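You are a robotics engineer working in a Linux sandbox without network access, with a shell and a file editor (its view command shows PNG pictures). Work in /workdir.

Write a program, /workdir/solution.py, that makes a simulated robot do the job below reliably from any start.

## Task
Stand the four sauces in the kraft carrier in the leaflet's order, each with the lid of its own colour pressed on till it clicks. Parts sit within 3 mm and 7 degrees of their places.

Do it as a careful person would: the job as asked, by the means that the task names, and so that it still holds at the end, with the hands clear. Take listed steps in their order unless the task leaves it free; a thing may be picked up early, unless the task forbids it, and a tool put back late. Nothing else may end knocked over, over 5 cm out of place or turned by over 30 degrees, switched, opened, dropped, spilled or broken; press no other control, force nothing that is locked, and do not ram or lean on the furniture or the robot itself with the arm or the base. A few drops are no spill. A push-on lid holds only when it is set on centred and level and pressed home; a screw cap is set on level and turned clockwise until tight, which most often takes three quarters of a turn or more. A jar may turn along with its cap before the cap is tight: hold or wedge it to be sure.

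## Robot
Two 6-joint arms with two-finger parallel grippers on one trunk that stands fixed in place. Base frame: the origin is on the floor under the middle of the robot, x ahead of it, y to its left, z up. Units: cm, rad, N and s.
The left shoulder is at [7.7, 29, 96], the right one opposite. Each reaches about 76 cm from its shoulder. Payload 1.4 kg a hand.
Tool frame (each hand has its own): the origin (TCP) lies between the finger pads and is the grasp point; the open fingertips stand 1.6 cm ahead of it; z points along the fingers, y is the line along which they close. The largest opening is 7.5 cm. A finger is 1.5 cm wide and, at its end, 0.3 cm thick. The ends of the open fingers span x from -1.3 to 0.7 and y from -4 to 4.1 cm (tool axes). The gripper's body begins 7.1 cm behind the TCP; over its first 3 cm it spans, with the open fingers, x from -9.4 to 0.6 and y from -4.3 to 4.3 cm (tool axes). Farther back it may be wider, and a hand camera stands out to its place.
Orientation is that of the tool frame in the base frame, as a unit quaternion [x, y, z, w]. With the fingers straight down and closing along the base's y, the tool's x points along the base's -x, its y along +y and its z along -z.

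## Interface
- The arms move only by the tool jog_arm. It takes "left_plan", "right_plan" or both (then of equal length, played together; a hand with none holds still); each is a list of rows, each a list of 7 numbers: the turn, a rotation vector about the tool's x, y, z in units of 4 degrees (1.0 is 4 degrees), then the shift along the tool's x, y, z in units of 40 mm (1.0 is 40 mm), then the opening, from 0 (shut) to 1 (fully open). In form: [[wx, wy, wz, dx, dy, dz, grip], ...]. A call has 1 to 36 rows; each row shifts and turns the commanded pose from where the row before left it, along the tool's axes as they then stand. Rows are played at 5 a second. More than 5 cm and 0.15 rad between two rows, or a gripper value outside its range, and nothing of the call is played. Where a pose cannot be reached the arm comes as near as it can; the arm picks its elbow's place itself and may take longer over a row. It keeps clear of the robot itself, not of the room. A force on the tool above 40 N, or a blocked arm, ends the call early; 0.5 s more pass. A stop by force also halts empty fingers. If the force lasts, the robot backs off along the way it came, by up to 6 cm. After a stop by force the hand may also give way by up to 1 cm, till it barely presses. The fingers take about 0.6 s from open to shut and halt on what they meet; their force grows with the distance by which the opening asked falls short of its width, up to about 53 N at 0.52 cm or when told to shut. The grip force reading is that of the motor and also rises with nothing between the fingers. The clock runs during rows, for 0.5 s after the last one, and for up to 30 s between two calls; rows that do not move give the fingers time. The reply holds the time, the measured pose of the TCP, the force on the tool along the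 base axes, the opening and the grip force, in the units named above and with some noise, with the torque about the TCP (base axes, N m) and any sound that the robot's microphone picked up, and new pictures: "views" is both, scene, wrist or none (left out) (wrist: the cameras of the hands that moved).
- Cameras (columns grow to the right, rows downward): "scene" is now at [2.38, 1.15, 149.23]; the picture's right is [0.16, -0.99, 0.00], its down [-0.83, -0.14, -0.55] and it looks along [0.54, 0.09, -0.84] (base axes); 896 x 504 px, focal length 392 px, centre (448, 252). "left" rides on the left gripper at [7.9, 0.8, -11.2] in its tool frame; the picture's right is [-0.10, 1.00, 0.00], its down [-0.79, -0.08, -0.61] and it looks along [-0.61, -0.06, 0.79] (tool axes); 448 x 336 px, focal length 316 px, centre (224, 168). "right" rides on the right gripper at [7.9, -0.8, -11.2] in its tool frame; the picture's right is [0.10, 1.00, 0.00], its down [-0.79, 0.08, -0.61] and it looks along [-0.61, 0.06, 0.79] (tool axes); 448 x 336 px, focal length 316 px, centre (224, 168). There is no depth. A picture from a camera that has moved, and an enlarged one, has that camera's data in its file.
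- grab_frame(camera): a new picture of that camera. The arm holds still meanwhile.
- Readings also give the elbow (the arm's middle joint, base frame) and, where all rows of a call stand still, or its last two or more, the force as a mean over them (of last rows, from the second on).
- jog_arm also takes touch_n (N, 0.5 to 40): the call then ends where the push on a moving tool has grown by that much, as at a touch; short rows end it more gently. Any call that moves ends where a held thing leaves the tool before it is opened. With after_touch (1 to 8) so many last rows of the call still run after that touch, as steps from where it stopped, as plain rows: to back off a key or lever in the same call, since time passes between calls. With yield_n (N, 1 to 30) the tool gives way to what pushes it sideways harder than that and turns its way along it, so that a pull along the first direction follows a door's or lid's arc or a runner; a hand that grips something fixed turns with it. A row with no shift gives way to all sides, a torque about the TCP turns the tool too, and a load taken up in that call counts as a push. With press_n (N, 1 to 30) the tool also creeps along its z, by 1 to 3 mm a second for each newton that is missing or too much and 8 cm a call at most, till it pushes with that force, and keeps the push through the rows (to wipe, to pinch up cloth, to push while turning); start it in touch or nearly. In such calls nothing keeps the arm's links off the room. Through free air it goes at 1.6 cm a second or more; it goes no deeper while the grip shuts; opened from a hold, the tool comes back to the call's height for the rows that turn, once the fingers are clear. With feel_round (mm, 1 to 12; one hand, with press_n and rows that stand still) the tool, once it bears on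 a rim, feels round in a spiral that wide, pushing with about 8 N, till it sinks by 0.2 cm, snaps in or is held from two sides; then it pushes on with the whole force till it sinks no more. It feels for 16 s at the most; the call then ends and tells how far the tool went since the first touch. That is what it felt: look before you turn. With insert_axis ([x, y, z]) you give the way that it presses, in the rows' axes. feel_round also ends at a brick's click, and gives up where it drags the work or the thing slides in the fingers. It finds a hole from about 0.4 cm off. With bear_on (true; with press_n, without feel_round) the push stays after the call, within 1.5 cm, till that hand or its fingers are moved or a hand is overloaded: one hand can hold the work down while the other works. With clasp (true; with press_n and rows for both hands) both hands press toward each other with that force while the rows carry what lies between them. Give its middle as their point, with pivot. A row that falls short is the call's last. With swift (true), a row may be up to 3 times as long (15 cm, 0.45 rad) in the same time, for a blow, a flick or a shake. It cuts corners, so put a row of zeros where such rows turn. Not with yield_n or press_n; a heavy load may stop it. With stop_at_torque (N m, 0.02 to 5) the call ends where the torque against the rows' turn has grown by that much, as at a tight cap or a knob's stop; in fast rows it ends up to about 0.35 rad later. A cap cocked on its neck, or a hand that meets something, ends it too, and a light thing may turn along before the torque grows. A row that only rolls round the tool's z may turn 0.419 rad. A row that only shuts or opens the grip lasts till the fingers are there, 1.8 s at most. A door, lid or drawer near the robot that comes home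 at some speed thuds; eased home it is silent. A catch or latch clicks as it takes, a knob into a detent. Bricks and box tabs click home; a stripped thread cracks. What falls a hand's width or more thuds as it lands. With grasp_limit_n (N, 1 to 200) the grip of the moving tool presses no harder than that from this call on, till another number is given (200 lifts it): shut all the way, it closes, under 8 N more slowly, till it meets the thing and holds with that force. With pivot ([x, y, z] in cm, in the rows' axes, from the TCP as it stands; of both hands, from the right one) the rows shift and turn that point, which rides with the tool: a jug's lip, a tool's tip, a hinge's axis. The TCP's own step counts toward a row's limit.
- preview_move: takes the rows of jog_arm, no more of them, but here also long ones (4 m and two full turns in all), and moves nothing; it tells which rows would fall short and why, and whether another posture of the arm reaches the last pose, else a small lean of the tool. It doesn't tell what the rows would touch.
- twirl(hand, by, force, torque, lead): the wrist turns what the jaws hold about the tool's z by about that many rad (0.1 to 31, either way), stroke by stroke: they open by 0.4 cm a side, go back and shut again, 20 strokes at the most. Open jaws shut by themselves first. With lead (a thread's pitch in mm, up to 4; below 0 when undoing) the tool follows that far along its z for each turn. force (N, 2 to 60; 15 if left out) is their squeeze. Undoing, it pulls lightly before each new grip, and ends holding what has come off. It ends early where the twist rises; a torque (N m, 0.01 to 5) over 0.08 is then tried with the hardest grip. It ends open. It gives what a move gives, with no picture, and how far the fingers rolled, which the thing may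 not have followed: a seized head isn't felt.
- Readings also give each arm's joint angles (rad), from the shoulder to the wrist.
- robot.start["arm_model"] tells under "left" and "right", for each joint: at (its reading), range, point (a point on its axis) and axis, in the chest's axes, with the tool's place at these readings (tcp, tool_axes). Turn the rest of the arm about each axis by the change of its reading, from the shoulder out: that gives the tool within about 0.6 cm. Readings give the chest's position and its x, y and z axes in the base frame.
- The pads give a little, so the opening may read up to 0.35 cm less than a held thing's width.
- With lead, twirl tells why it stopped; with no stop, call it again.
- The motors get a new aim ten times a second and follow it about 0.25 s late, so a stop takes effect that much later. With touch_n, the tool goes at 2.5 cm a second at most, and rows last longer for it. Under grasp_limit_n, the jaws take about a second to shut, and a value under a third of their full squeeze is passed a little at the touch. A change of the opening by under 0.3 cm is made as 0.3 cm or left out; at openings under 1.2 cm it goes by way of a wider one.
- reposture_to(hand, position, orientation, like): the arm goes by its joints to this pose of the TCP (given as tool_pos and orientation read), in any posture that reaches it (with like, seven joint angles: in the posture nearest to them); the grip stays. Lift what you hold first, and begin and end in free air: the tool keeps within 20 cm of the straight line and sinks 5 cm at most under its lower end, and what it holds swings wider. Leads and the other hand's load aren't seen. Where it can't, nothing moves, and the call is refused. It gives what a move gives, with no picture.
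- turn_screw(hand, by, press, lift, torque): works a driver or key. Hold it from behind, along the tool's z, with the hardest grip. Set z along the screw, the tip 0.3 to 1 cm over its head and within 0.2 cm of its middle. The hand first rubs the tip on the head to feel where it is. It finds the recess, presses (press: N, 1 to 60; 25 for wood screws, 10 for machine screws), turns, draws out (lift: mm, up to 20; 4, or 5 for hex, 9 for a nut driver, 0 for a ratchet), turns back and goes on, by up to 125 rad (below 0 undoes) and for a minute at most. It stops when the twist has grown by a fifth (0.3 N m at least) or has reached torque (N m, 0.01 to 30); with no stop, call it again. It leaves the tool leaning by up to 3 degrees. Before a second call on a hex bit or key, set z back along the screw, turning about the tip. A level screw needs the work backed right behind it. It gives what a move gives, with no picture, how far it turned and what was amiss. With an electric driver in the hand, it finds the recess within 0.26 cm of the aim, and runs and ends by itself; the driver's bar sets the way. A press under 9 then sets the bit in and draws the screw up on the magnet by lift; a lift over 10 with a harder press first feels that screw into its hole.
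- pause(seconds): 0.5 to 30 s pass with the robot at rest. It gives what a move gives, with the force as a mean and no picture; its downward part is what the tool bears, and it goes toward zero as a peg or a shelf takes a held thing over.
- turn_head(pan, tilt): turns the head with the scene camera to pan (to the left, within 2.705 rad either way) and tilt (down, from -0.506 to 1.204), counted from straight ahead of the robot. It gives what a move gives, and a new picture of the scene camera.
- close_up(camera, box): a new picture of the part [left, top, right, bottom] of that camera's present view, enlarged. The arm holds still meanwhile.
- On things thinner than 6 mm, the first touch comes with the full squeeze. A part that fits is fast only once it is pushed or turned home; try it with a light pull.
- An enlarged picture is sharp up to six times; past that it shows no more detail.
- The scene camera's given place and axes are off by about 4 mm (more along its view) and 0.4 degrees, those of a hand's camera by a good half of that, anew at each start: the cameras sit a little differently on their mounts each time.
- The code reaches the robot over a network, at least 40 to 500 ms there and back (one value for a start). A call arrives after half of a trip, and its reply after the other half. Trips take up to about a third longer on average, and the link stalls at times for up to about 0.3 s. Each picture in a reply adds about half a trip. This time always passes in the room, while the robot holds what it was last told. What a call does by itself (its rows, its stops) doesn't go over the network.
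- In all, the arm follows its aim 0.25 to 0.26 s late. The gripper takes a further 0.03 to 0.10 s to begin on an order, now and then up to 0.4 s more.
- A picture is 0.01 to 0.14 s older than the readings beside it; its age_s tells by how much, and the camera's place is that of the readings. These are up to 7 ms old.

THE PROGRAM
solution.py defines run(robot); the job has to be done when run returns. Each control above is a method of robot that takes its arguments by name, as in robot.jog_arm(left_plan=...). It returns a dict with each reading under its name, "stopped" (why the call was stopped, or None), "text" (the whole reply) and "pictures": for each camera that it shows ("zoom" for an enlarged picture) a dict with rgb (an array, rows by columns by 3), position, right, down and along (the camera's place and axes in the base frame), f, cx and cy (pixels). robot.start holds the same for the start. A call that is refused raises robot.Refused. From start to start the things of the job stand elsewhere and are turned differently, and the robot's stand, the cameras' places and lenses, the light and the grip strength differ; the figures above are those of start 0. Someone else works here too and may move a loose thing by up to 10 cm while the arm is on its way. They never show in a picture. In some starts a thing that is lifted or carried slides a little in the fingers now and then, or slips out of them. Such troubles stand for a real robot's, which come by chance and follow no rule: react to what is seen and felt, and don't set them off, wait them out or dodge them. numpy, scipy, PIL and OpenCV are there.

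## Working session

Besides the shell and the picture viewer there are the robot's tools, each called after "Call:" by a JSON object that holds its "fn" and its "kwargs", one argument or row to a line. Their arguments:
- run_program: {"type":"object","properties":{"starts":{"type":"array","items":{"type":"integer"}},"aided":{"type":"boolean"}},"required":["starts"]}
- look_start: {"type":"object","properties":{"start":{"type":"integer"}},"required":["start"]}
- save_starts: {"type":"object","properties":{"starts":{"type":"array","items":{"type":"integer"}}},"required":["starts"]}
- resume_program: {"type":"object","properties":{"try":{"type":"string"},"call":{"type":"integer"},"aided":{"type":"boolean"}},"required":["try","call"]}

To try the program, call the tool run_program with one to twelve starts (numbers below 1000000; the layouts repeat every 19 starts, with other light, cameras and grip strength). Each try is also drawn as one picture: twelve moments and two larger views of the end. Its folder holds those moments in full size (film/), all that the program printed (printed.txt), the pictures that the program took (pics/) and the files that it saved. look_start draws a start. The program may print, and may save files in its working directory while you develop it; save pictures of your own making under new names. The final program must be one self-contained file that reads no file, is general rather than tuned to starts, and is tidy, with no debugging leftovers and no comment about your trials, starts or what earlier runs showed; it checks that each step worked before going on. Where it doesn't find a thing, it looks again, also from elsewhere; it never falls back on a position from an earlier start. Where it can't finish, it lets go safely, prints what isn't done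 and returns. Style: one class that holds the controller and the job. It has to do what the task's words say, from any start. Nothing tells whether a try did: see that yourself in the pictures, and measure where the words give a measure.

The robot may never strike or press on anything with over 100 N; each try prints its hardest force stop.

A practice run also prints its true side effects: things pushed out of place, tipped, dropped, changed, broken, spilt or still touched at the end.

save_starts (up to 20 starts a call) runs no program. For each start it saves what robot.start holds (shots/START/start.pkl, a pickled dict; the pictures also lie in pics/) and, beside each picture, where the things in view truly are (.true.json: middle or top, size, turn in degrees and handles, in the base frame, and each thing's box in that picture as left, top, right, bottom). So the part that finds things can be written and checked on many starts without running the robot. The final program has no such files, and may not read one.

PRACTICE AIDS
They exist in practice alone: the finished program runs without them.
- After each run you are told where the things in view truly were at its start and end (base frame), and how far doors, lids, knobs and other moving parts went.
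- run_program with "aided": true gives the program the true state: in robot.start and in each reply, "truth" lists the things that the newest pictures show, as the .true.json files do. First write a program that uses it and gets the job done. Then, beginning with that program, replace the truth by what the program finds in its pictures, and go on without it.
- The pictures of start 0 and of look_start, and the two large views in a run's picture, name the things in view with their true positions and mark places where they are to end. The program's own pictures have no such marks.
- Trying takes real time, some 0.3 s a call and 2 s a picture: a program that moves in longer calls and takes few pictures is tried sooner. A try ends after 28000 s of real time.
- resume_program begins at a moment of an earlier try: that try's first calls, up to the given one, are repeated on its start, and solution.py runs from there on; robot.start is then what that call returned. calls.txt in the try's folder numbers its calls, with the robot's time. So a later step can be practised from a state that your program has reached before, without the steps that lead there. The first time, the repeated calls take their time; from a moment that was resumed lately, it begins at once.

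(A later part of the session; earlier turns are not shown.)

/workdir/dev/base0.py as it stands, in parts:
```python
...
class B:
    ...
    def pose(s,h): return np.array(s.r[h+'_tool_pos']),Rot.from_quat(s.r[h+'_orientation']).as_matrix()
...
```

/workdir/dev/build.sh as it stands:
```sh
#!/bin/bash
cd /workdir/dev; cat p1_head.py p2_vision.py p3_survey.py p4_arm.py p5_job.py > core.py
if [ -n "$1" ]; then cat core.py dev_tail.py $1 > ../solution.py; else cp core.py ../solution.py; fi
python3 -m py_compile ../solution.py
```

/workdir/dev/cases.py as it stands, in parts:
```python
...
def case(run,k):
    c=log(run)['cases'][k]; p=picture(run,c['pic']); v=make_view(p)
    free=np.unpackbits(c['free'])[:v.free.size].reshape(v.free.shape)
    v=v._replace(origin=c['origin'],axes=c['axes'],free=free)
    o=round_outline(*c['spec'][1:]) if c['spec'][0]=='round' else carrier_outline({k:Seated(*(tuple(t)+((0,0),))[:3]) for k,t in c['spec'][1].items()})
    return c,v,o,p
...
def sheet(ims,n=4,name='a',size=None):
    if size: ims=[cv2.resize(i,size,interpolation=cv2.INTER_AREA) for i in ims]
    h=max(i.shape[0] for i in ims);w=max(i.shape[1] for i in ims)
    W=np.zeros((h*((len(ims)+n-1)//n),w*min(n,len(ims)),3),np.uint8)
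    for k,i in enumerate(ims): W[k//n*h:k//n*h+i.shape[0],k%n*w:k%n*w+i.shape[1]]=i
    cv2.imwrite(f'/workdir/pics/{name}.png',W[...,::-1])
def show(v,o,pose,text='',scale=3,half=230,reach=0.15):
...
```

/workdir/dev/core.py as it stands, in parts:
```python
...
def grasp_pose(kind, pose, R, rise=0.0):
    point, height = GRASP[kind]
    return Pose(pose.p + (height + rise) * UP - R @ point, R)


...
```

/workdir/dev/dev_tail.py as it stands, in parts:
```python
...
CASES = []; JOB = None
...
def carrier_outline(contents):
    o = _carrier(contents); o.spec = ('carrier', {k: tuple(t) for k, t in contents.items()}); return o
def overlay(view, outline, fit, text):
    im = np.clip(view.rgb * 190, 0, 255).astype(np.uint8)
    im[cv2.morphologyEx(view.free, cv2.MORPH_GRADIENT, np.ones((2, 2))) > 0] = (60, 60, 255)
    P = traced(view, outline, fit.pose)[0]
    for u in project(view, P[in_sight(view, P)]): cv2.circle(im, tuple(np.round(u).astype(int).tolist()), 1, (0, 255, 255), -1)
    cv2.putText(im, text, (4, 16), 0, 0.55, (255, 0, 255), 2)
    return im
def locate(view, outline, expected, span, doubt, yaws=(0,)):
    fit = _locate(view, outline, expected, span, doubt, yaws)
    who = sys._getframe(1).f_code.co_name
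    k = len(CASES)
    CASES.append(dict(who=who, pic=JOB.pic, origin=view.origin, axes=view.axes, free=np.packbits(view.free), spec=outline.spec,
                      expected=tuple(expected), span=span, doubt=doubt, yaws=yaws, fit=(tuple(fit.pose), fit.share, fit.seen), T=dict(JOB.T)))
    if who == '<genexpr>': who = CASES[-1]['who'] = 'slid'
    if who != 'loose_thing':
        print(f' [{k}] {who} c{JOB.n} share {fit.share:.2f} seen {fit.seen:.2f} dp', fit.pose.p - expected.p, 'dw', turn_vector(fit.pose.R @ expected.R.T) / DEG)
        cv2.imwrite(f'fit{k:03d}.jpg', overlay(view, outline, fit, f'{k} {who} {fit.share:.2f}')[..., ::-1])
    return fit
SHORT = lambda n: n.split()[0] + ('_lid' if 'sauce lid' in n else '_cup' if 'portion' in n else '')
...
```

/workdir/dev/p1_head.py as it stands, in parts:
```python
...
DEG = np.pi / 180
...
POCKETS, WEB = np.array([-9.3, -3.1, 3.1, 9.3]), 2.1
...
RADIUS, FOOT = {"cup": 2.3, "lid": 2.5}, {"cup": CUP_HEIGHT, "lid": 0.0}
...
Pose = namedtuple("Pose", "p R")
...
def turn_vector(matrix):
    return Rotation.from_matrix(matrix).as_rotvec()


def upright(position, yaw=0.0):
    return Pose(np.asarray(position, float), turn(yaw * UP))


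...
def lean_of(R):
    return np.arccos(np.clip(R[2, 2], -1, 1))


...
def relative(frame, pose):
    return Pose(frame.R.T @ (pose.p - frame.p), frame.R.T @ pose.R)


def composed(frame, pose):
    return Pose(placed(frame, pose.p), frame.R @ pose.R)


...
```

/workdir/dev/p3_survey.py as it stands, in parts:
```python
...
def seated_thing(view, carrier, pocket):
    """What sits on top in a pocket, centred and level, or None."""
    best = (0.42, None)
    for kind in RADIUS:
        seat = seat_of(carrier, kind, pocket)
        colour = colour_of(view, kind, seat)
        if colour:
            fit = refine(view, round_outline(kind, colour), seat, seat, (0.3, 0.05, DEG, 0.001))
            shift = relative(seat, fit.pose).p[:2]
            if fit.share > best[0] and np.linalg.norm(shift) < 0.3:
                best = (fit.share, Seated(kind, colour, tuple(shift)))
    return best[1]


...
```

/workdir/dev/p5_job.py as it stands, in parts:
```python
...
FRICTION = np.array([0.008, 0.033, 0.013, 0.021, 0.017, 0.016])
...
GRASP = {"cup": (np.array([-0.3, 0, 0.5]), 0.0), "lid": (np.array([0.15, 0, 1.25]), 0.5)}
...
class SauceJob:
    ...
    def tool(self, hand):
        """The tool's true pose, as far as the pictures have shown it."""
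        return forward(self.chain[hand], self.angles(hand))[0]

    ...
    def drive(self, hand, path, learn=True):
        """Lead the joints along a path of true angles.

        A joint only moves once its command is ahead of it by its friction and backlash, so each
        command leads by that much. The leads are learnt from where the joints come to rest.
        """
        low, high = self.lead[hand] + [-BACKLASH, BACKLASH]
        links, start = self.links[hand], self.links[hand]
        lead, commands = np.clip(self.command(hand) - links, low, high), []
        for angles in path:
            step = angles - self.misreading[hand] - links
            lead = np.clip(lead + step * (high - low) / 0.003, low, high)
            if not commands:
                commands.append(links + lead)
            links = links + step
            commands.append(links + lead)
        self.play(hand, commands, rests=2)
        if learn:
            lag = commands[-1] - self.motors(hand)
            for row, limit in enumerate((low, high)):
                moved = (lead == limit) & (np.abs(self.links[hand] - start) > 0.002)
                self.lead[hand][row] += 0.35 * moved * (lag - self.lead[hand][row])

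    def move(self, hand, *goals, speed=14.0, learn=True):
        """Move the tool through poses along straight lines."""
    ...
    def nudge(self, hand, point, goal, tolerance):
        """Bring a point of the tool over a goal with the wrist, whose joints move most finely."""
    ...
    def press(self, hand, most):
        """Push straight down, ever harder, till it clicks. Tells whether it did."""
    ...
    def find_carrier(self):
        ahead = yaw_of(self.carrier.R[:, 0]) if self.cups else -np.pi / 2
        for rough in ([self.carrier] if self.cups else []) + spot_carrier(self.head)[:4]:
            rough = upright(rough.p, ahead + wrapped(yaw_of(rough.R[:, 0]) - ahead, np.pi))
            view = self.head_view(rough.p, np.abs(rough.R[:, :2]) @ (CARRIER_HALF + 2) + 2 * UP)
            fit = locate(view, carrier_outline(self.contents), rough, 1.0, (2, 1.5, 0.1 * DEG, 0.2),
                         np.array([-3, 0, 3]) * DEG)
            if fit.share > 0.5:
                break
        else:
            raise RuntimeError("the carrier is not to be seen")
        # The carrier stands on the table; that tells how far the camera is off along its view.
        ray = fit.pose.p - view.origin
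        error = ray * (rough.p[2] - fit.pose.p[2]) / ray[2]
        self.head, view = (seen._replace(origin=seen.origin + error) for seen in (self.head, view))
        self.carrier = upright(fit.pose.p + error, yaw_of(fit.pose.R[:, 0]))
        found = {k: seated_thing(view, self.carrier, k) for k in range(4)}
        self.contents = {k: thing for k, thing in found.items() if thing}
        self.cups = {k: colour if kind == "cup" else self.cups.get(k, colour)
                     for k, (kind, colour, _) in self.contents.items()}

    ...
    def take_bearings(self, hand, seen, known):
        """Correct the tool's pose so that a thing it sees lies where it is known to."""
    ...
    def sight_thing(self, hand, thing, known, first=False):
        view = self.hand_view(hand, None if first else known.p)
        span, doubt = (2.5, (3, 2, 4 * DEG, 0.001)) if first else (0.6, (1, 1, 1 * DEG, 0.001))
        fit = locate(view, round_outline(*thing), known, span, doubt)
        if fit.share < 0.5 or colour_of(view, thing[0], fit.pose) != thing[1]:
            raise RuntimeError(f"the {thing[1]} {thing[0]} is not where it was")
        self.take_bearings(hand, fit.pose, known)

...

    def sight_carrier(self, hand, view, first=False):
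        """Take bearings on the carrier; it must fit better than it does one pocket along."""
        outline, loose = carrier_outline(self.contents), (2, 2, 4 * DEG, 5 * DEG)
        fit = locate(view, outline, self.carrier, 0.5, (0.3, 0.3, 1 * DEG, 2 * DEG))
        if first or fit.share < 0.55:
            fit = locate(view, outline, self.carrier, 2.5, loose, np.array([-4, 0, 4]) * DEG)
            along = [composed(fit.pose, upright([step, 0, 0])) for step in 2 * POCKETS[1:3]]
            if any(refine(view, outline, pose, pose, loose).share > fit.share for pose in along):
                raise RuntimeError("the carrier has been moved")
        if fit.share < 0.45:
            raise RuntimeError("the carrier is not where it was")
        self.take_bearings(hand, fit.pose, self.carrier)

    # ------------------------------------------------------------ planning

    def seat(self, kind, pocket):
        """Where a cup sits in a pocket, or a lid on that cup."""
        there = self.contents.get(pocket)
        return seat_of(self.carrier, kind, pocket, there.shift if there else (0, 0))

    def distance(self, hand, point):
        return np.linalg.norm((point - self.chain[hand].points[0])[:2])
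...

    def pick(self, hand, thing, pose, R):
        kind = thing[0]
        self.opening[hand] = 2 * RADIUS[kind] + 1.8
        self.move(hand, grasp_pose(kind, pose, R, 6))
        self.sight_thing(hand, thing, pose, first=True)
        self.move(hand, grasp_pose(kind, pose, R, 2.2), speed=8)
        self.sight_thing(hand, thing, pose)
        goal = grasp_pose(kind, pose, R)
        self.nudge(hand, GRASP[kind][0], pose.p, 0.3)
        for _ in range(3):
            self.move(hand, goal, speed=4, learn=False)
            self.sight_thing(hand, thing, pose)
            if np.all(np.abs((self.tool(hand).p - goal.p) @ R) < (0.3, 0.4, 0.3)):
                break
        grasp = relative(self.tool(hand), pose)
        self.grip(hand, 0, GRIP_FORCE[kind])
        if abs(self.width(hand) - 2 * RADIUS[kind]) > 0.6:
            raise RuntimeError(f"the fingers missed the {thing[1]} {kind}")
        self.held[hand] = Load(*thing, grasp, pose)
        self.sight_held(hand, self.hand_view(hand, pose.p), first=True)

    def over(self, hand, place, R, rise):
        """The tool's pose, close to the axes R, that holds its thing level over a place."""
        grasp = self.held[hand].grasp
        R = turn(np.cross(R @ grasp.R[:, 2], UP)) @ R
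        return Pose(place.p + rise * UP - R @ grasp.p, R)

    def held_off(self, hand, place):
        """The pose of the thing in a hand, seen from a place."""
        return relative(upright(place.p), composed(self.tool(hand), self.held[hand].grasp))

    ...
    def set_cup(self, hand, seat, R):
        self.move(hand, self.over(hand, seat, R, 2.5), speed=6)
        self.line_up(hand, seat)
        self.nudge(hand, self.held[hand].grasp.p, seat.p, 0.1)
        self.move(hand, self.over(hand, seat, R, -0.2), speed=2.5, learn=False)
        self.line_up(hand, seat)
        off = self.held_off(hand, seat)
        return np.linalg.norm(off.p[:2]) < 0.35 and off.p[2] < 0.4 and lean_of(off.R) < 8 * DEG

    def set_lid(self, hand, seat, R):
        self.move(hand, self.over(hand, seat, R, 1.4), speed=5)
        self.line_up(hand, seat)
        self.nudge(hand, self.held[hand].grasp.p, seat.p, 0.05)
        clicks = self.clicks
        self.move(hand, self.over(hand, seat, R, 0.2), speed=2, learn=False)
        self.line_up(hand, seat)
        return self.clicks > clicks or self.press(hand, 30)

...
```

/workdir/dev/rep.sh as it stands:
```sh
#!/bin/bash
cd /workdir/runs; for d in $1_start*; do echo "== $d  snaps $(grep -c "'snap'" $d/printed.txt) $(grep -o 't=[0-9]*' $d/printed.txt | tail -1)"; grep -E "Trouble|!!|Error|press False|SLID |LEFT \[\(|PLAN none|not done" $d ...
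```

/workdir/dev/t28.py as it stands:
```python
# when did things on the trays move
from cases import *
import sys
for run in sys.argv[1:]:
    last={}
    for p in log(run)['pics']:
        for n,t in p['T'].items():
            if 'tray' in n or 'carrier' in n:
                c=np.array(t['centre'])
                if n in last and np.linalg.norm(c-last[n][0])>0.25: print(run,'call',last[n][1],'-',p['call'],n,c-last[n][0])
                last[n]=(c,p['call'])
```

View /workdir/pics/a.png

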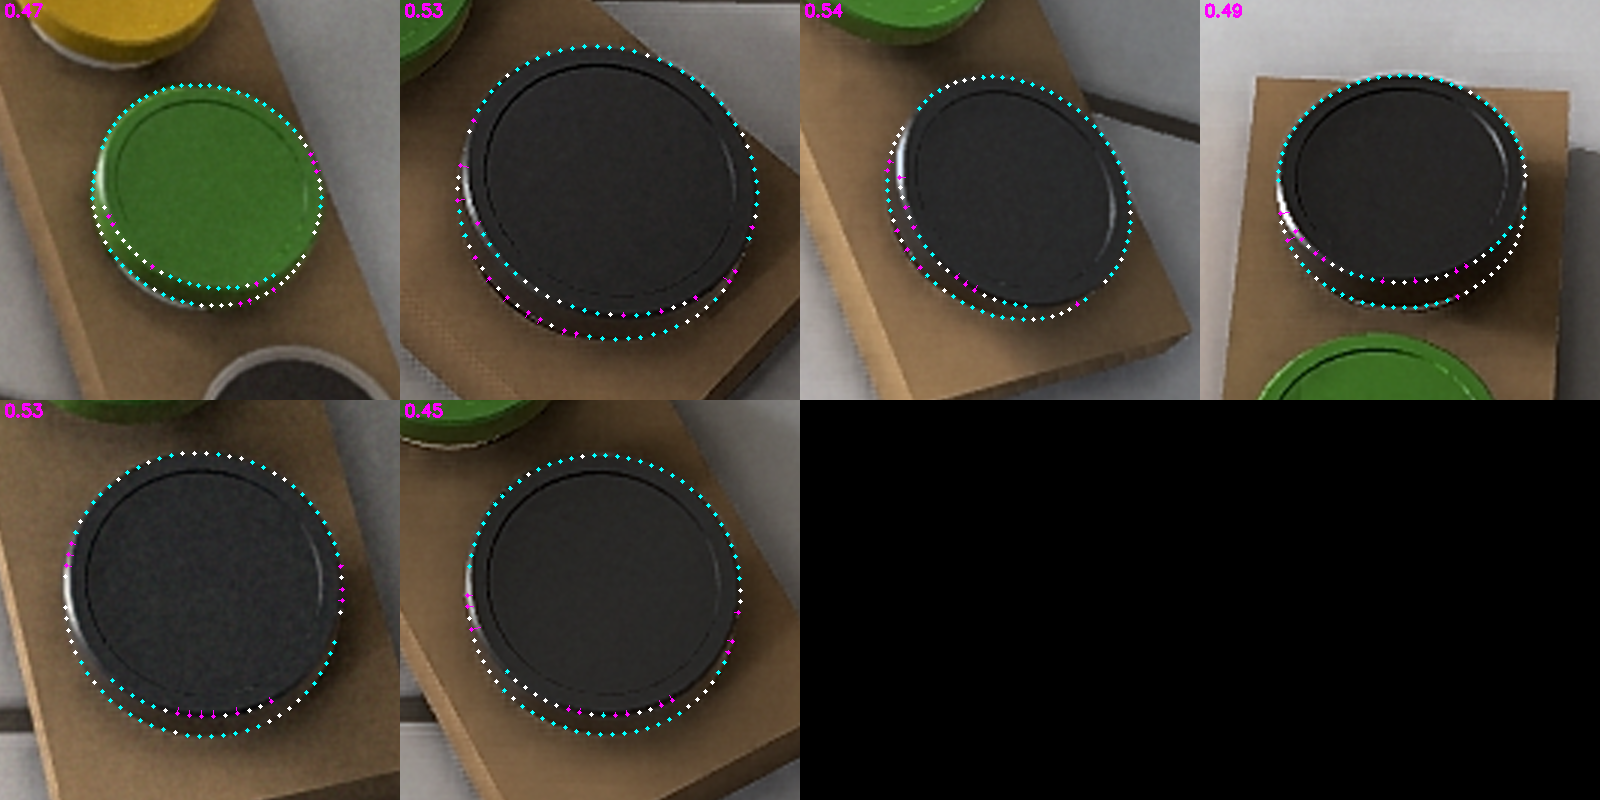

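```bash
cd /workdir/dev && python3 - <<'EOF'
def sub(f,a,b):
    s=open(f).read(); assert s.count(a)==1,(f,a,s.count(a)); open(f,'w').write(s.replace(a,b))
sub('p3_survey.py','best = (0.42, None)','best = (0.35, None)')
sub('p5_job.py','if fit.share > 0.5:\n                break','if fit.share > 0.45:\n                break')
s=open('p5_job.py').read()
a=s.index('    def sight_carrier'); b=s.index('    # ------------------------------------------------------------ planning')
s=s[:a]+'''    def sight_carrier(self, hand, view, first=False):
        """Take bearings on the carrier; it must fit better than it does one pocket along."""
        outline, wide = carrier_outline(self.contents), (2, 2, 4 * DEG, 5 * DEG)
        fit = refine(view, outline, self.carrier, self.carrier, (0.2, 0.2, 0.7 * DEG, 1.5 * DEG))
        if first or fit.share < 0.6:
            far = locate(view, outline, self.carrier, 2.5, wide, np.array([-4, 0, 4]) * DEG)
            along = [composed(far.pose, upright([step, 0, 0])) for step in 2 * POCKETS[1:3]]
            rivals = [refine(view, outline, pose, pose, wide) for pose in along]
            if any(rival.share * rival.seen > far.share * far.seen for rival in rivals):
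                raise RuntimeError("the carrier has been moved")
            if first or far.share > fit.share + 0.15:
                fit = far
        if fit.share < 0.45:
            raise RuntimeError("the carrier is not where it was")
        self.take_bearings(hand, fit.pose, self.carrier)

'''+s[b:]
a=s.index('    def pick('); b=s.index('        grasp = relative(self.tool(hand), pose)')
s=s[:a]+'''    def pick(self, hand, thing, pose, R):
        """Take a thing; for a lid the fingertips go down till they touch what it lies on."""
        kind = thing[0]
        self.opening[hand] = 2 * RADIUS[kind] + 1.8
        self.move(hand, grasp_pose(kind, pose, R, 6))
        self.sight_thing(hand, thing, pose, first=True)
        goal, sink, too_high = grasp_pose(kind, pose, R), *{"cup": (0, 0.4), "lid": (0.2, 0.8)}[kind]
        for _ in range(3):
            self.move(hand, grasp_pose(kind, pose, R, 2.0), speed=8)
            self.sight_thing(hand, thing, pose)
            self.nudge(hand, GRASP[kind][0], pose.p, 0.2)
            self.move(hand, grasp_pose(kind, pose, R, -sink), speed=4, learn=False)
            self.sight_thing(hand, thing, pose)
            miss = self.tool(hand).p - goal.p
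            if np.linalg.norm(miss[:2]) < 0.4 and miss[2] < too_high:
                break
'''+s[b:]
s=s.replace('''                moved = (lead == limit) & (np.abs(self.links[hand] - start) > 0.002)
                self.lead[hand][row] += 0.35 * moved * (lag - self.lead[hand][row])
''','''                driven = (lead == limit) & (np.abs(links - start) > 0.002)
                self.lead[hand][row] += 0.35 * driven * (lag - self.lead[hand][row])
            self.lead[hand] = np.clip(self.lead[hand], np.outer([-2.2, 0.2], FRICTION),
                                      np.outer([-0.2, 2.2], FRICTION))
''')
s=s.replace('''self.over(hand, seat, R, 1.4), speed=5''','''self.over(hand, seat, R, 1.6), speed=5''')
s=s.replace('''        return self.clicks > clicks or self.press(hand, 30)''','''        off = self.held_off(hand, seat)
        centred = np.linalg.norm(off.p[:2]) < 0.4 and lean_of(off.R) < 6 * DEG
        return self.clicks > clicks or centred and self.press(hand, 33)''')
open('p5_job.py','w').write(s)
sub('dev_tail.py',"SHORT =",'''_refine = refine
def refine(view, outline, pose, expected, doubt, reaches=(0.4, 0.25, 0.15, 0.1)):
    fit = _refine(view, outline, pose, expected, doubt, reaches)
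    who = sys._getframe(1).f_code.co_name
    if who in ('sight_held', 'sight_carrier'):
        k = len(CASES)
        CASES.append(dict(who=who, pic=JOB.pic, origin=view.origin, axes=view.axes, free=np.packbits(view.free), spec=outline.spec,
                          expected=tuple(expected), span=0, doubt=doubt, yaws=(0,), fit=(tuple(fit.pose), fit.share, fit.seen), T=dict(JOB.T)))
        print(f' [{k}] ~{who} c{JOB.n} share {fit.share:.2f} seen {fit.seen:.2f} dp', fit.pose.p - expected.p, 'dw', turn_vector(fit.pose.R @ expected.R.T) / DEG)
    return fit
SHORT =''')
sub('dev_tail.py',"        cv2.imwrite(f'fit{k:03d}.jpg', overlay(view, outline, fit, f'{k} {who} {fit.share:.2f}')[..., ::-1])\n","")
sub('dev_tail.py',"if who != 'loose_thing':","if who not in ('loose_thing', 'slid'):")
EOF
./build.sh e6.py; cat > see.py <<'EOF'
from cases import *
import sys
ims=[];run=None
for a in sys.argv[1:]:
    if 'start' in a: run=a; continue
    for k in range(int(a.split('-')[0]),int(a.split('-')[-1])+1):
        c,v,o,p=case(run,k); im=show(v,o,Pose(*c['fit'][0]),'%d %s %.2f'%(k,c['who'],c['fit'][1]),448/v.rgb.shape[1],0); ims.append(im)
sheet(ims,4)
EOF
```

```text
(no output)
```

Call:
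{"fn": "run_program", "kwargs": {
  "starts": [5,6,10,11,12],
  "aided": true
}}

```text
start 5: the program ran to its end; ended at 519 s after 259 calls; force stops 0; side effects: none; picture: runs/013_start5/film.png
truly, at the start (base frame, cm): kraft cup carrier middle [55.9, -5.2, 77.0], turned -49.0 degrees; red chilli sauce portion middle [47.6, 15.8, 78.1], turned -131.0 degrees; yellow mustard sauce portion middle [37.7, 19.8, 78.1], turned -96.0 degrees; green herb sauce portion middle [46.5, 26.9, 78.1], turned -96.0 degrees; black soy sauce portion middle [38.5, 27.7, 78.1], turned -96.0 degrees; red sauce lid middle [53.4, -25.3, 76.9], turned -94.0 degrees; yellow sauce lid middle [44.8, -32.7, 76.9], turned -94.0 degrees; green sauce lid middle [52.8, -33.3, 76.9], turned -94.0 degrees; black sauce lid middle [45.4, -24.7, 76.9], turned -94.0 degrees; scalloped lunch box right front flap middle [32.2, -63.7, 89.9], turned to 82.6 degrees (shut 0.0, open 90.0); scalloped lunch box front wall middle [41.3, -60.2, 91.3], turned to 71.9 degrees (shut 0.0, open 90.0); scalloped lunch box right wall middle [31.5, -67.9, 84.5], turned to 69.4 degrees (shut 0.0, open 90.0); white cup tray middle [42.1, 23.3, 76.4], turned -96.0 degrees; scalloped lunch box left front flap middle [50.6, -62.9, 90.0], turned to 82.5 degrees (shut 0.0, open 90.0); scalloped lunch box left wall middle [51.8, -67.1, 84.5], turned to 69.0 degrees (shut 0.0, open 90.0); grey lid tray middle [49.1, -29.0, 76.4], turned -94.0 degrees
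truly, at the end (base frame, cm): kraft cup carrier middle [36.1, -0.2, 77.0], turned -63.0 degrees; yellow mustard sauce portion middle [34.8, 2.6, 78.0], turned -116.0 degrees; green herb sauce portion middle [37.6, -2.9, 78.0], turned -132.0 degrees; black soy sauce portion middle [40.4, -8.5, 78.0], turned -137.0 degrees; red sauce lid middle [31.8, 8.0, 79.4], turned -26.0 degrees; yellow sauce lid middle [34.8, 2.6, 79.4], turned -9.0 degrees; green sauce lid middle [37.6, -2.9, 79.4], turned -2.0 degrees; black sauce lid middle [40.4, -8.5, 79.4], turned -23.0 degrees; scalloped lunch box right front flap middle [32.2, -63.7, 89.9], turned to 82.6 degrees (shut 0.0, open 90.0); scalloped lunch box front wall middle [41.3, -60.2, 91.3], turned to 71.9 degrees (shut 0.0, open 90.0); scalloped lunch box right wall middle [31.5, -67.9, 84.5], turned to 69.4 degrees (shut 0.0, open 90.0); scalloped lunch box middle [41.5, -65.3, 82.0], turned -178.0 degrees; white cup tray middle [42.1, 23.2, 76.4], turned -96.0 degrees; scalloped lunch box left front flap middle [50.6, -62.9, 90.0], turned to 82.5 degrees (shut 0.0, open 90.0); grey lid tray middle [49.1, -28.5, 76.4], turned -93.0 degrees; scalloped lunch box left wall middle [51.8, -67.1, 84.5], turned to 69.0 degrees (shut 0.0, open 90.0)
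truly, parts that move: scalloped lunch box right front flap turns from 0 (shut) to 90 (open) degrees: 82.6 at the start, 82.6 to 82.6 on the way, 82.6 at the end; scalloped lunch box front wall turns from 0 (shut) to 90 (open) degrees: 71.9 at the start, 71.9 to 71.9 on the way, 71.9 at the end; scalloped lunch box right wall turns from 0 (shut) to 90 (open) degrees: 69.4 at the start, 69.4 to 69.4 on the way, 69.4 at the end; scalloped lunch box left front flap turns from 0 (shut) to 90 (open) degrees: 82.5 at the start, 82.5 to 82.5 on the way, 82.5 at the end; scalloped lunch box left wall turns from 0 (shut) to 90 (open) degrees: 69 at the start, 69 to 69 on the way, 69 at the end

start 6: the program ran to its end; ended at 441 s after 253 calls; force stops 0; side effects: none; picture: runs/013_start6/film.png
truly, at the start (base frame, cm): kraft cup carrier middle [46.6, -6.6, 77.0], turned 161.0 degrees; red chilli sauce portion middle [48.8, 14.0, 78.1], turned -90.0 degrees; yellow mustard sauce portion middle [40.8, 14.0, 78.1], turned -90.0 degrees; green herb sauce portion middle [51.3, 23.9, 78.1], turned 102.0 degrees; black soy sauce portion middle [40.8, 22.0, 78.1], turned -90.0 degrees; red sauce lid middle [55.3, -31.9, 76.9], turned -99.0 degrees; yellow sauce lid middle [46.2, -38.6, 76.9], turned -99.0 degrees; green sauce lid middle [54.1, -39.8, 76.9], turned -99.0 degrees; black sauce lid middle [47.4, -30.7, 76.9], turned -99.0 degrees; scalloped lunch box right front flap middle [32.2, -68.7, 89.9], turned to 82.6 degrees (shut 0.0, open 90.0); scalloped lunch box front wall middle [41.3, -65.2, 91.3], turned to 71.9 degrees (shut 0.0, open 90.0); scalloped lunch box right wall middle [31.5, -72.9, 84.5], turned to 69.4 degrees (shut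 0.0, open 90.0); scalloped lunch box left front flap middle [50.6, -67.9, 90.0], turned to 82.5 degrees (shut 0.0, open 90.0); white cup tray middle [44.8, 18.0, 76.4], turned -90.0 degrees; grey lid tray middle [50.7, -35.3, 76.4], turned -99.0 degrees; scalloped lunch box left wall middle [51.8, -72.1, 84.5], turned to 69.0 degrees (shut 0.0, open 90.0)
truly, at the end (base frame, cm): kraft cup carrier middle [40.6, -5.6, 77.0], turned -123.0 degrees; red chilli sauce portion middle [45.8, 2.1, 78.0], turned -122.0 degrees; yellow mustard sauce portion middle [42.4, -3.0, 78.0], turned -153.0 degrees; green herb sauce portion middle [39.0, -8.1, 78.0], turned 23.0 degrees; black soy sauce portion middle [40.1, 21.8, 78.1], turned -89.0 degrees; red sauce lid middle [55.3, -31.9, 76.9], turned -99.0 degrees; yellow sauce lid middle [46.2, -38.6, 76.9], turned -99.0 degrees; green sauce lid middle [54.1, -39.8, 76.9], turned -99.0 degrees; black sauce lid middle [47.4, -30.7, 76.9], turned -99.0 degrees; scalloped lunch box front wall middle [41.3, -65.2, 91.3], turned to 71.9 degrees (shut 0.0, open 90.0); grey lid tray middle [50.7, -35.3, 76.4], turned -99.0 degrees; white cup tray middle [44.8, 18.0, 76.4], turned -90.0 degrees
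truly, parts that move: scalloped lunch box right front flap turns from 0 (shut) to 90 (open) degrees: 82.6 at the start, 82.6 to 82.6 on the way, 82.6 at the end; scalloped lunch box front wall turns from 0 (shut) to 90 (open) degrees: 71.9 at the start, 71.9 to 71.9 on the way, 71.9 at the end; scalloped lunch box right wall turns from 0 (shut) to 90 (open) degrees: 69.4 at the start, 69.4 to 69.4 on the way, 69.4 at the end; scalloped lunch box left front flap turns from 0 (shut) to 90 (open) degrees: 82.5 at the start, 82.5 to 82.5 on the way, 82.5 at the end; scalloped lunch box left wall turns from 0 (shut) to 90 (open) degrees: 69 at the start, 69 to 69 on the way, 69 at the end; box blank right back flap turns from 0 (shut) to 90 (open) degrees: 0 at the start, 0 to 0 on the way, 0 at the end; box blank right skirt turns from 0 (shut) to 90 (open) degrees: 148.2 at the start, 148.2 to 148.2 on the way, 148.2 at the end

start 10: the program ran to its end; ended at 429 s after 253 calls; force stops 0; side effects: none; picture: runs/013_start10/film.png
truly, at the start (base frame, cm): kraft cup carrier middle [52.9, -7.7, 77.0], turned -1.0 degrees; red chilli sauce portion middle [49.5, 7.4, 78.1], turned 8.0 degrees; yellow mustard sauce portion middle [40.3, 10.3, 78.1], turned -93.0 degrees; green herb sauce portion middle [48.8, 17.8, 78.1], turned -93.0 degrees; black soy sauce portion middle [40.8, 18.3, 78.1], turned -93.0 degrees; red sauce lid middle [53.4, -36.2, 76.9], turned -95.0 degrees; yellow sauce lid middle [44.8, -43.5, 76.9], turned -95.0 degrees; green sauce lid middle [52.8, -44.2, 76.9], turned -95.0 degrees; black sauce lid middle [45.4, -35.5, 76.9], turned -95.0 degrees; scalloped lunch box right front flap middle [32.2, -73.7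, 89.9], turned to 82.6 degrees (shut 0.0, open 90.0); scalloped lunch box front wall middle [41.3, -70.2, 91.3], turned to 71.9 degrees (shut 0.0, open 90.0); scalloped lunch box right wall middle [31.4, -77.9, 84.5], turned to 69.4 degrees (shut 0.0, open 90.0); grey lid tray middle [49.1, -39.8, 76.4], turned -95.0 degrees; scalloped lunch box left front flap middle [50.6, -72.9, 90.0], turned to 82.5 degrees (shut 0.0, open 90.0); white cup tray middle [44.6, 14.1, 76.4], turned -93.0 degrees; scalloped lunch box left wall middle [51.8, -77.1, 84.5], turned to 69.0 degrees (shut 0.0, open 90.0)
truly, at the end (base frame, cm): kraft cup carrier middle [39.4, -6.9, 77.0], turned 44.0 degrees; red chilli sauce portion middle [46.1, -0.4, 78.0], turned 1.0 degrees; green herb sauce portion middle [37.1, -9.1, 78.0], turned -173.0 degrees; black soy sauce portion middle [32.7, -13.4, 78.0], turned -159.0 degrees; red sauce lid middle [46.1, -0.4, 79.4], turned -46.0 degrees; yellow sauce lid middle [41.5, -4.8, 79.4], turned -36.0 degrees; green sauce lid middle [37.1, -9.1, 79.4], turned -40.0 degrees; black sauce lid middle [32.7, -13.4, 79.4], turned -49.0 degrees; scalloped lunch box right front flap middle [32.2, -73.7, 89.9], turned to 82.6 degrees (shut 0.0, open 90.0); scalloped lunch box front wall middle [41.3, -70.2, 91.3], turned to 71.9 degrees (shut 0.0, open 90.0); grey lid tray middle [49.5, -39.7, 76.4], turned -95.0 degrees; scalloped lunch box right wall middle [31.4, -77.9, 84.5], turned to 69.4 degrees (shut 0.0, open 90.0); white cup tray middle [44.6, 14.1, 76.4], turned -93.0 degrees
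truly, parts that move: scalloped lunch box right front flap turns from 0 (shut) to 90 (open) degrees: 82.6 at the start, 82.6 to 82.6 on the way, 82.6 at the end; scalloped lunch box front wall turns from 0 (shut) to 90 (open) degrees: 71.9 at the start, 71.9 to 71.9 on the way, 71.9 at the end; scalloped lunch box right wall turns from 0 (shut) to 90 (open) degrees: 69.4 at the start, 69.4 to 69.4 on the way, 69.4 at the end; scalloped lunch box left front flap turns from 0 (shut) to 90 (open) degrees: 82.5 at the start, 82.5 to 82.5 on the way, 82.5 at the end; scalloped lunch box left wall turns from 0 (shut) to 90 (open) degrees: 69 at the start, 69 to 69 on the way, 69 at the end; box blank right back flap turns from 0 (shut) to 90 (open) degrees: 0 at the start, 0 to 0 on the way, 0 at the end; sixth folded box blank right back flap turns from 0 (shut) to 90 (open) degrees: -0.3 at the start, -0.3 to -0.3 on the way, -0.3 at the end; order box back wall turns from 0 (shut) to 90 (open) degrees: 90.7 at the start, 90.7 to 90.7 on the way, 90.7 at the end

start 11: the program ran to its end; ended at 378 s after 251 calls; force stops 0; side effects: none; picture: runs/013_start11/film.png
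truly, at the start (base frame, cm): kraft cup carrier middle [42.5, -0.1, 77.0], turned -9.0 degrees; red chilli sauce portion middle [43.9, 14.1, 78.1], turned -85.0 degrees; yellow mustard sauce portion middle [36.0, 13.5, 78.1], turned -85.0 degrees; green herb sauce portion middle [45.4, 22.9, 78.1], turned 33.0 degrees; black soy sauce portion middle [35.3, 21.4, 78.1], turned -85.0 degrees; red sauce lid middle [50.5, -32.2, 76.9], turned -90.0 degrees; yellow sauce lid middle [42.4, -40.1, 76.9], turned -90.0 degrees; green sauce lid middle [50.4, -40.2, 76.9], turned -90.0 degrees; black sauce lid middle [42.5, -32.1, 76.9], turned -90.0 degrees; scalloped lunch box front wall middle [36.3, -65.2, 91.3], turned to 71.9 degrees (shut 0.0, open 90.0); scalloped lunch box right front flap middle [27.2, -68.7, 89.9], turned to 82.6 degrees (shut 0.0, open 90.0); scalloped lunch box right wall middle [26.5, -72.9, 84.5], turned to 69.4 degrees (shut 0.0, open 90.0); grey lid tray middle [46.4, -36.2, 76.4], turned -90.0 degrees; scalloped lunch box left wall middle [46.8, -72.1, 84.5], turned to 69.0 degrees (shut 0.0, open 90.0); white cup tray middle [39.6, 17.8, 76.4], turned -85.0 degrees; sixth folded box blank right back flap middle [50.4, 71.1, 77.2], turned to -0.3 degrees (shut 0.0, open 90.0)
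truly, at the end (base frame, cm): kraft cup carrier middle [42.6, -0.1, 77.0], turned -8.0 degrees; yellow mustard sauce portion middle [39.7, 0.3, 78.0], turned -96.0 degrees; green herb sauce portion middle [45.7, -0.5, 78.0], turned 7.0 degrees; black soy sauce portion middle [51.9, -1.5, 78.0], turned -102.0 degrees; red sauce lid middle [33.5, 1.1, 79.4], turned -51.0 degrees; yellow sauce lid middle [39.7, 0.3, 79.4], turned -46.0 degrees; green sauce lid middle [45.7, -0.5, 79.4], turned -53.0 degrees; black sauce lid middle [51.9, -1.5, 79.4], turned -54.0 degrees; scalloped lunch box front wall middle [36.3, -65.2, 91.3], turned to 71.9 degrees (shut 0.0, open 90.0); scalloped lunch box right front flap middle [27.2, -68.7, 89.9], turned to 82.6 degrees (shut 0.0, open 90.0); grey lid tray middle [46.5, -36.2, 76.4], turned -90.0 degrees; scalloped lunch box right wall middle [26.5, -72.9, 84.5], turned to 69.4 degrees (shut 0.0, open 90.0); scalloped lunch box left wall middle [46.8, -72.1, 84.5], turned to 69.0 degrees (shut 0.0, open 90.0); white cup tray middle [39.6, 17.8, 76.4], turned -85.0 degrees; rubber stamp middle [60.5, -59.5, 79.9], turned -82.0 degrees
truly, parts that move: scalloped lunch box front wall turns from 0 (shut) to 90 (open) degrees: 71.9 at the start, 71.9 to 71.9 on the way, 71.9 at the end; scalloped lunch box right front flap turns from 0 (shut) to 90 (open) degrees: 82.6 at the start, 82.6 to 82.6 on the way, 82.6 at the end; scalloped lunch box right wall turns from 0 (shut) to 90 (open) degrees: 69.4 at the start, 69.4 to 69.4 on the way, 69.4 at the end; scalloped lunch box left wall turns from 0 (shut) to 90 (open) degrees: 69 at the start, 69 to 69 on the way, 69 at the end; sixth folded box blank right back flap turns from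 0 (shut) to 90 (open) degrees: -0.3 at the start, -0.3 to -0.3 on the way, -0.3 at the end; box blank right back flap turns from 0 (shut) to 90 (open) degrees: 0 at the start, 0 to 0 on the way, 0 at the end; order box back wall turns from 0 (shut) to 90 (open) degrees: 90.7 at the start, 90.7 to 90.7 on the way, 90.7 at the end

start 12: the program ran to its end; ended at 448 s after 263 calls; force stops 0; side effects: none; picture: runs/013_start12/film.png
truly, at the start (base frame, cm): kraft cup carrier middle [49.6, -3.9, 77.0], turned 142.0 degrees; yellow mustard sauce portion middle [35.8, 20.2, 78.1], turned -91.0 degrees; green herb sauce portion middle [44.0, 28.0, 78.1], turned -91.0 degrees; black soy sauce portion middle [36.0, 28.2, 78.1], turned -91.0 degrees; red sauce lid middle [49.4, -27.9, 76.9], turned -88.0 degrees; yellow sauce lid middle [41.7, -36.2, 76.9], turned -88.0 degrees; green sauce lid middle [49.7, -35.9, 76.9], turned -88.0 degrees; black sauce lid middle [41.4, -28.2, 76.9], turned -88.0 degrees; white cup tray middle [39.9, 24.1, 76.4], turned -91.0 degrees; grey lid tray middle [45.5, -32.1, 76.4], turned -88.0 degrees
truly, at the end (base frame, cm): kraft cup carrier middle [39.3, 2.2, 77.0], turned 142.0 degrees; green herb sauce portion middle [41.8, 0.3, 78.0], turned -126.0 degrees; black soy sauce portion middle [46.6, -3.5, 78.0], turned -123.0 degrees; red sauce lid middle [32.1, 8.0, 79.4], turned 60.0 degrees; yellow sauce lid middle [36.9, 4.2, 79.4], turned -73.0 degrees; green sauce lid middle [41.8, 0.3, 79.4], turned -85.0 degrees; black sauce lid middle [46.6, -3.5, 79.4], turned -91.0 degrees; scalloped lunch box front wall middle [36.3, -60.2, 91.3], turned to 71.9 degrees (shut 0.0, open 90.0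); scalloped lunch box right front flap middle [27.2, -63.7, 89.9], turned to 82.6 degrees (shut 0.0, open 90.0); scalloped lunch box right wall middle [26.5, -67.9, 84.5], turned to 69.4 degrees (shut 0.0, open 90.0); white cup tray middle [39.9, 24.1, 76.4], turned -91.0 degrees; grey lid tray middle [45.9, -31.2, 76.4], turned -90.0 degrees; rubber stamp middle [60.5, -54.5, 79.9], turned -82.0 degrees
truly, parts that move: scalloped lunch box front wall turns from 0 (shut) to 90 (open) degrees: 71.9 at the start, 71.9 to 71.9 on the way, 71.9 at the end; scalloped lunch box right front flap turns from 0 (shut) to 90 (open) degrees: 82.6 at the start, 82.6 to 82.6 on the way, 82.6 at the end; scalloped lunch box right wall turns from 0 (shut) to 90 (open) degrees: 69.4 at the start, 69.4 to 69.4 on the way, 69.4 at the end; scalloped lunch box left wall turns from 0 (shut) to 90 (open) degrees: 69 at the start, 69 to 69 on the way, 69 at the end; box blank right back flap turns from 0 (shut) to 90 (open) degrees: 0 at the start, 0 to 0 on the way, 0 at the end; order box back wall turns from 0 (shut) to 90 (open) degrees: 90.7 at the start, 90.7 to 90.7 on the way, 90.7 at the end
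```

```bash
cd /workdir/dev && ./rep.sh 013
```

```text
== 013_start10  snaps 4 t=428
== 013_start11  snaps 4 t=377
== 013_start12  snaps 4 t=448
Trouble: the red lid is not where it was
== 013_start5  snaps 4 t=518
== 013_start6  snaps 0 t=401
Trouble: the red cup is not where it was
Trouble: the picture does not agree with the arm's readings
Trouble: the picture does not agree with the arm's readings
Trouble: the picture does not agree with the arm's readings
Trouble: the picture does not agree with the arm's readings
Trouble: the picture does not agree with the arm's readings
Trouble: the picture does not agree with the arm's readings
LEFT [('cup', 3), ('lid', 0), ('lid', 1), ('lid', 2), ('lid', 3)]
```

```bash
cd /workdir; wc -l dev/*.py; ls runs | tail -20
```

```text
    35 dev/base0.py
    40 dev/cases.py
  1166 dev/core.py
  1154 dev/core_prev.py
   100 dev/dev_tail.py
    19 dev/e1.py
    27 dev/e2.py
    19 dev/e3.py
    27 dev/e4.py
    15 dev/e5.py
     8 dev/e6.py
    35 dev/kin.py
   113 dev/p1_head.py
   216 dev/p2_vision.py
   143 dev/p3_survey.py
    81 dev/p4_arm.py
   613 dev/p5_job.py
     8 dev/see.py
    11 dev/sheet.py
    20 dev/t1.py
    15 dev/t10.py
     7 dev/t11.py
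    13 dev/t12.py
    24 dev/t13.py
    17 dev/t14.py
    35 dev/t15.py
    29 dev/t16.py
    12 dev/t17.py
    10 dev/t18.py
    24 dev/t19.py
    30 dev/t2.py
     8 dev/t20.py
    29 dev/t21.py
    11 dev/t22.py
    27 dev/t23.py
     5 dev/t24.py
    15 dev/t25.py
    10 dev/t26.py
     7 dev/t27.py
    11 dev/t28.py
     7 dev/t29.py
    11 dev/t3.py
    15 dev/t30.py
    35 dev/t4.py
     8 dev/t5.py
     5 dev/t6.py
     9 dev/t7.py
    18 dev/t8.py
    21 dev/t9.py
    54 dev/vis0.py
  4372 total
009_start7
010_start0
010_start1
010_start13
010_start7
011_start0
011_start1
011_start13
011_start7
012_start2
012_start3
012_start4
012_start5
012_start8
012_start9
013_start10
013_start11
013_start12
013_start5
013_start6
```

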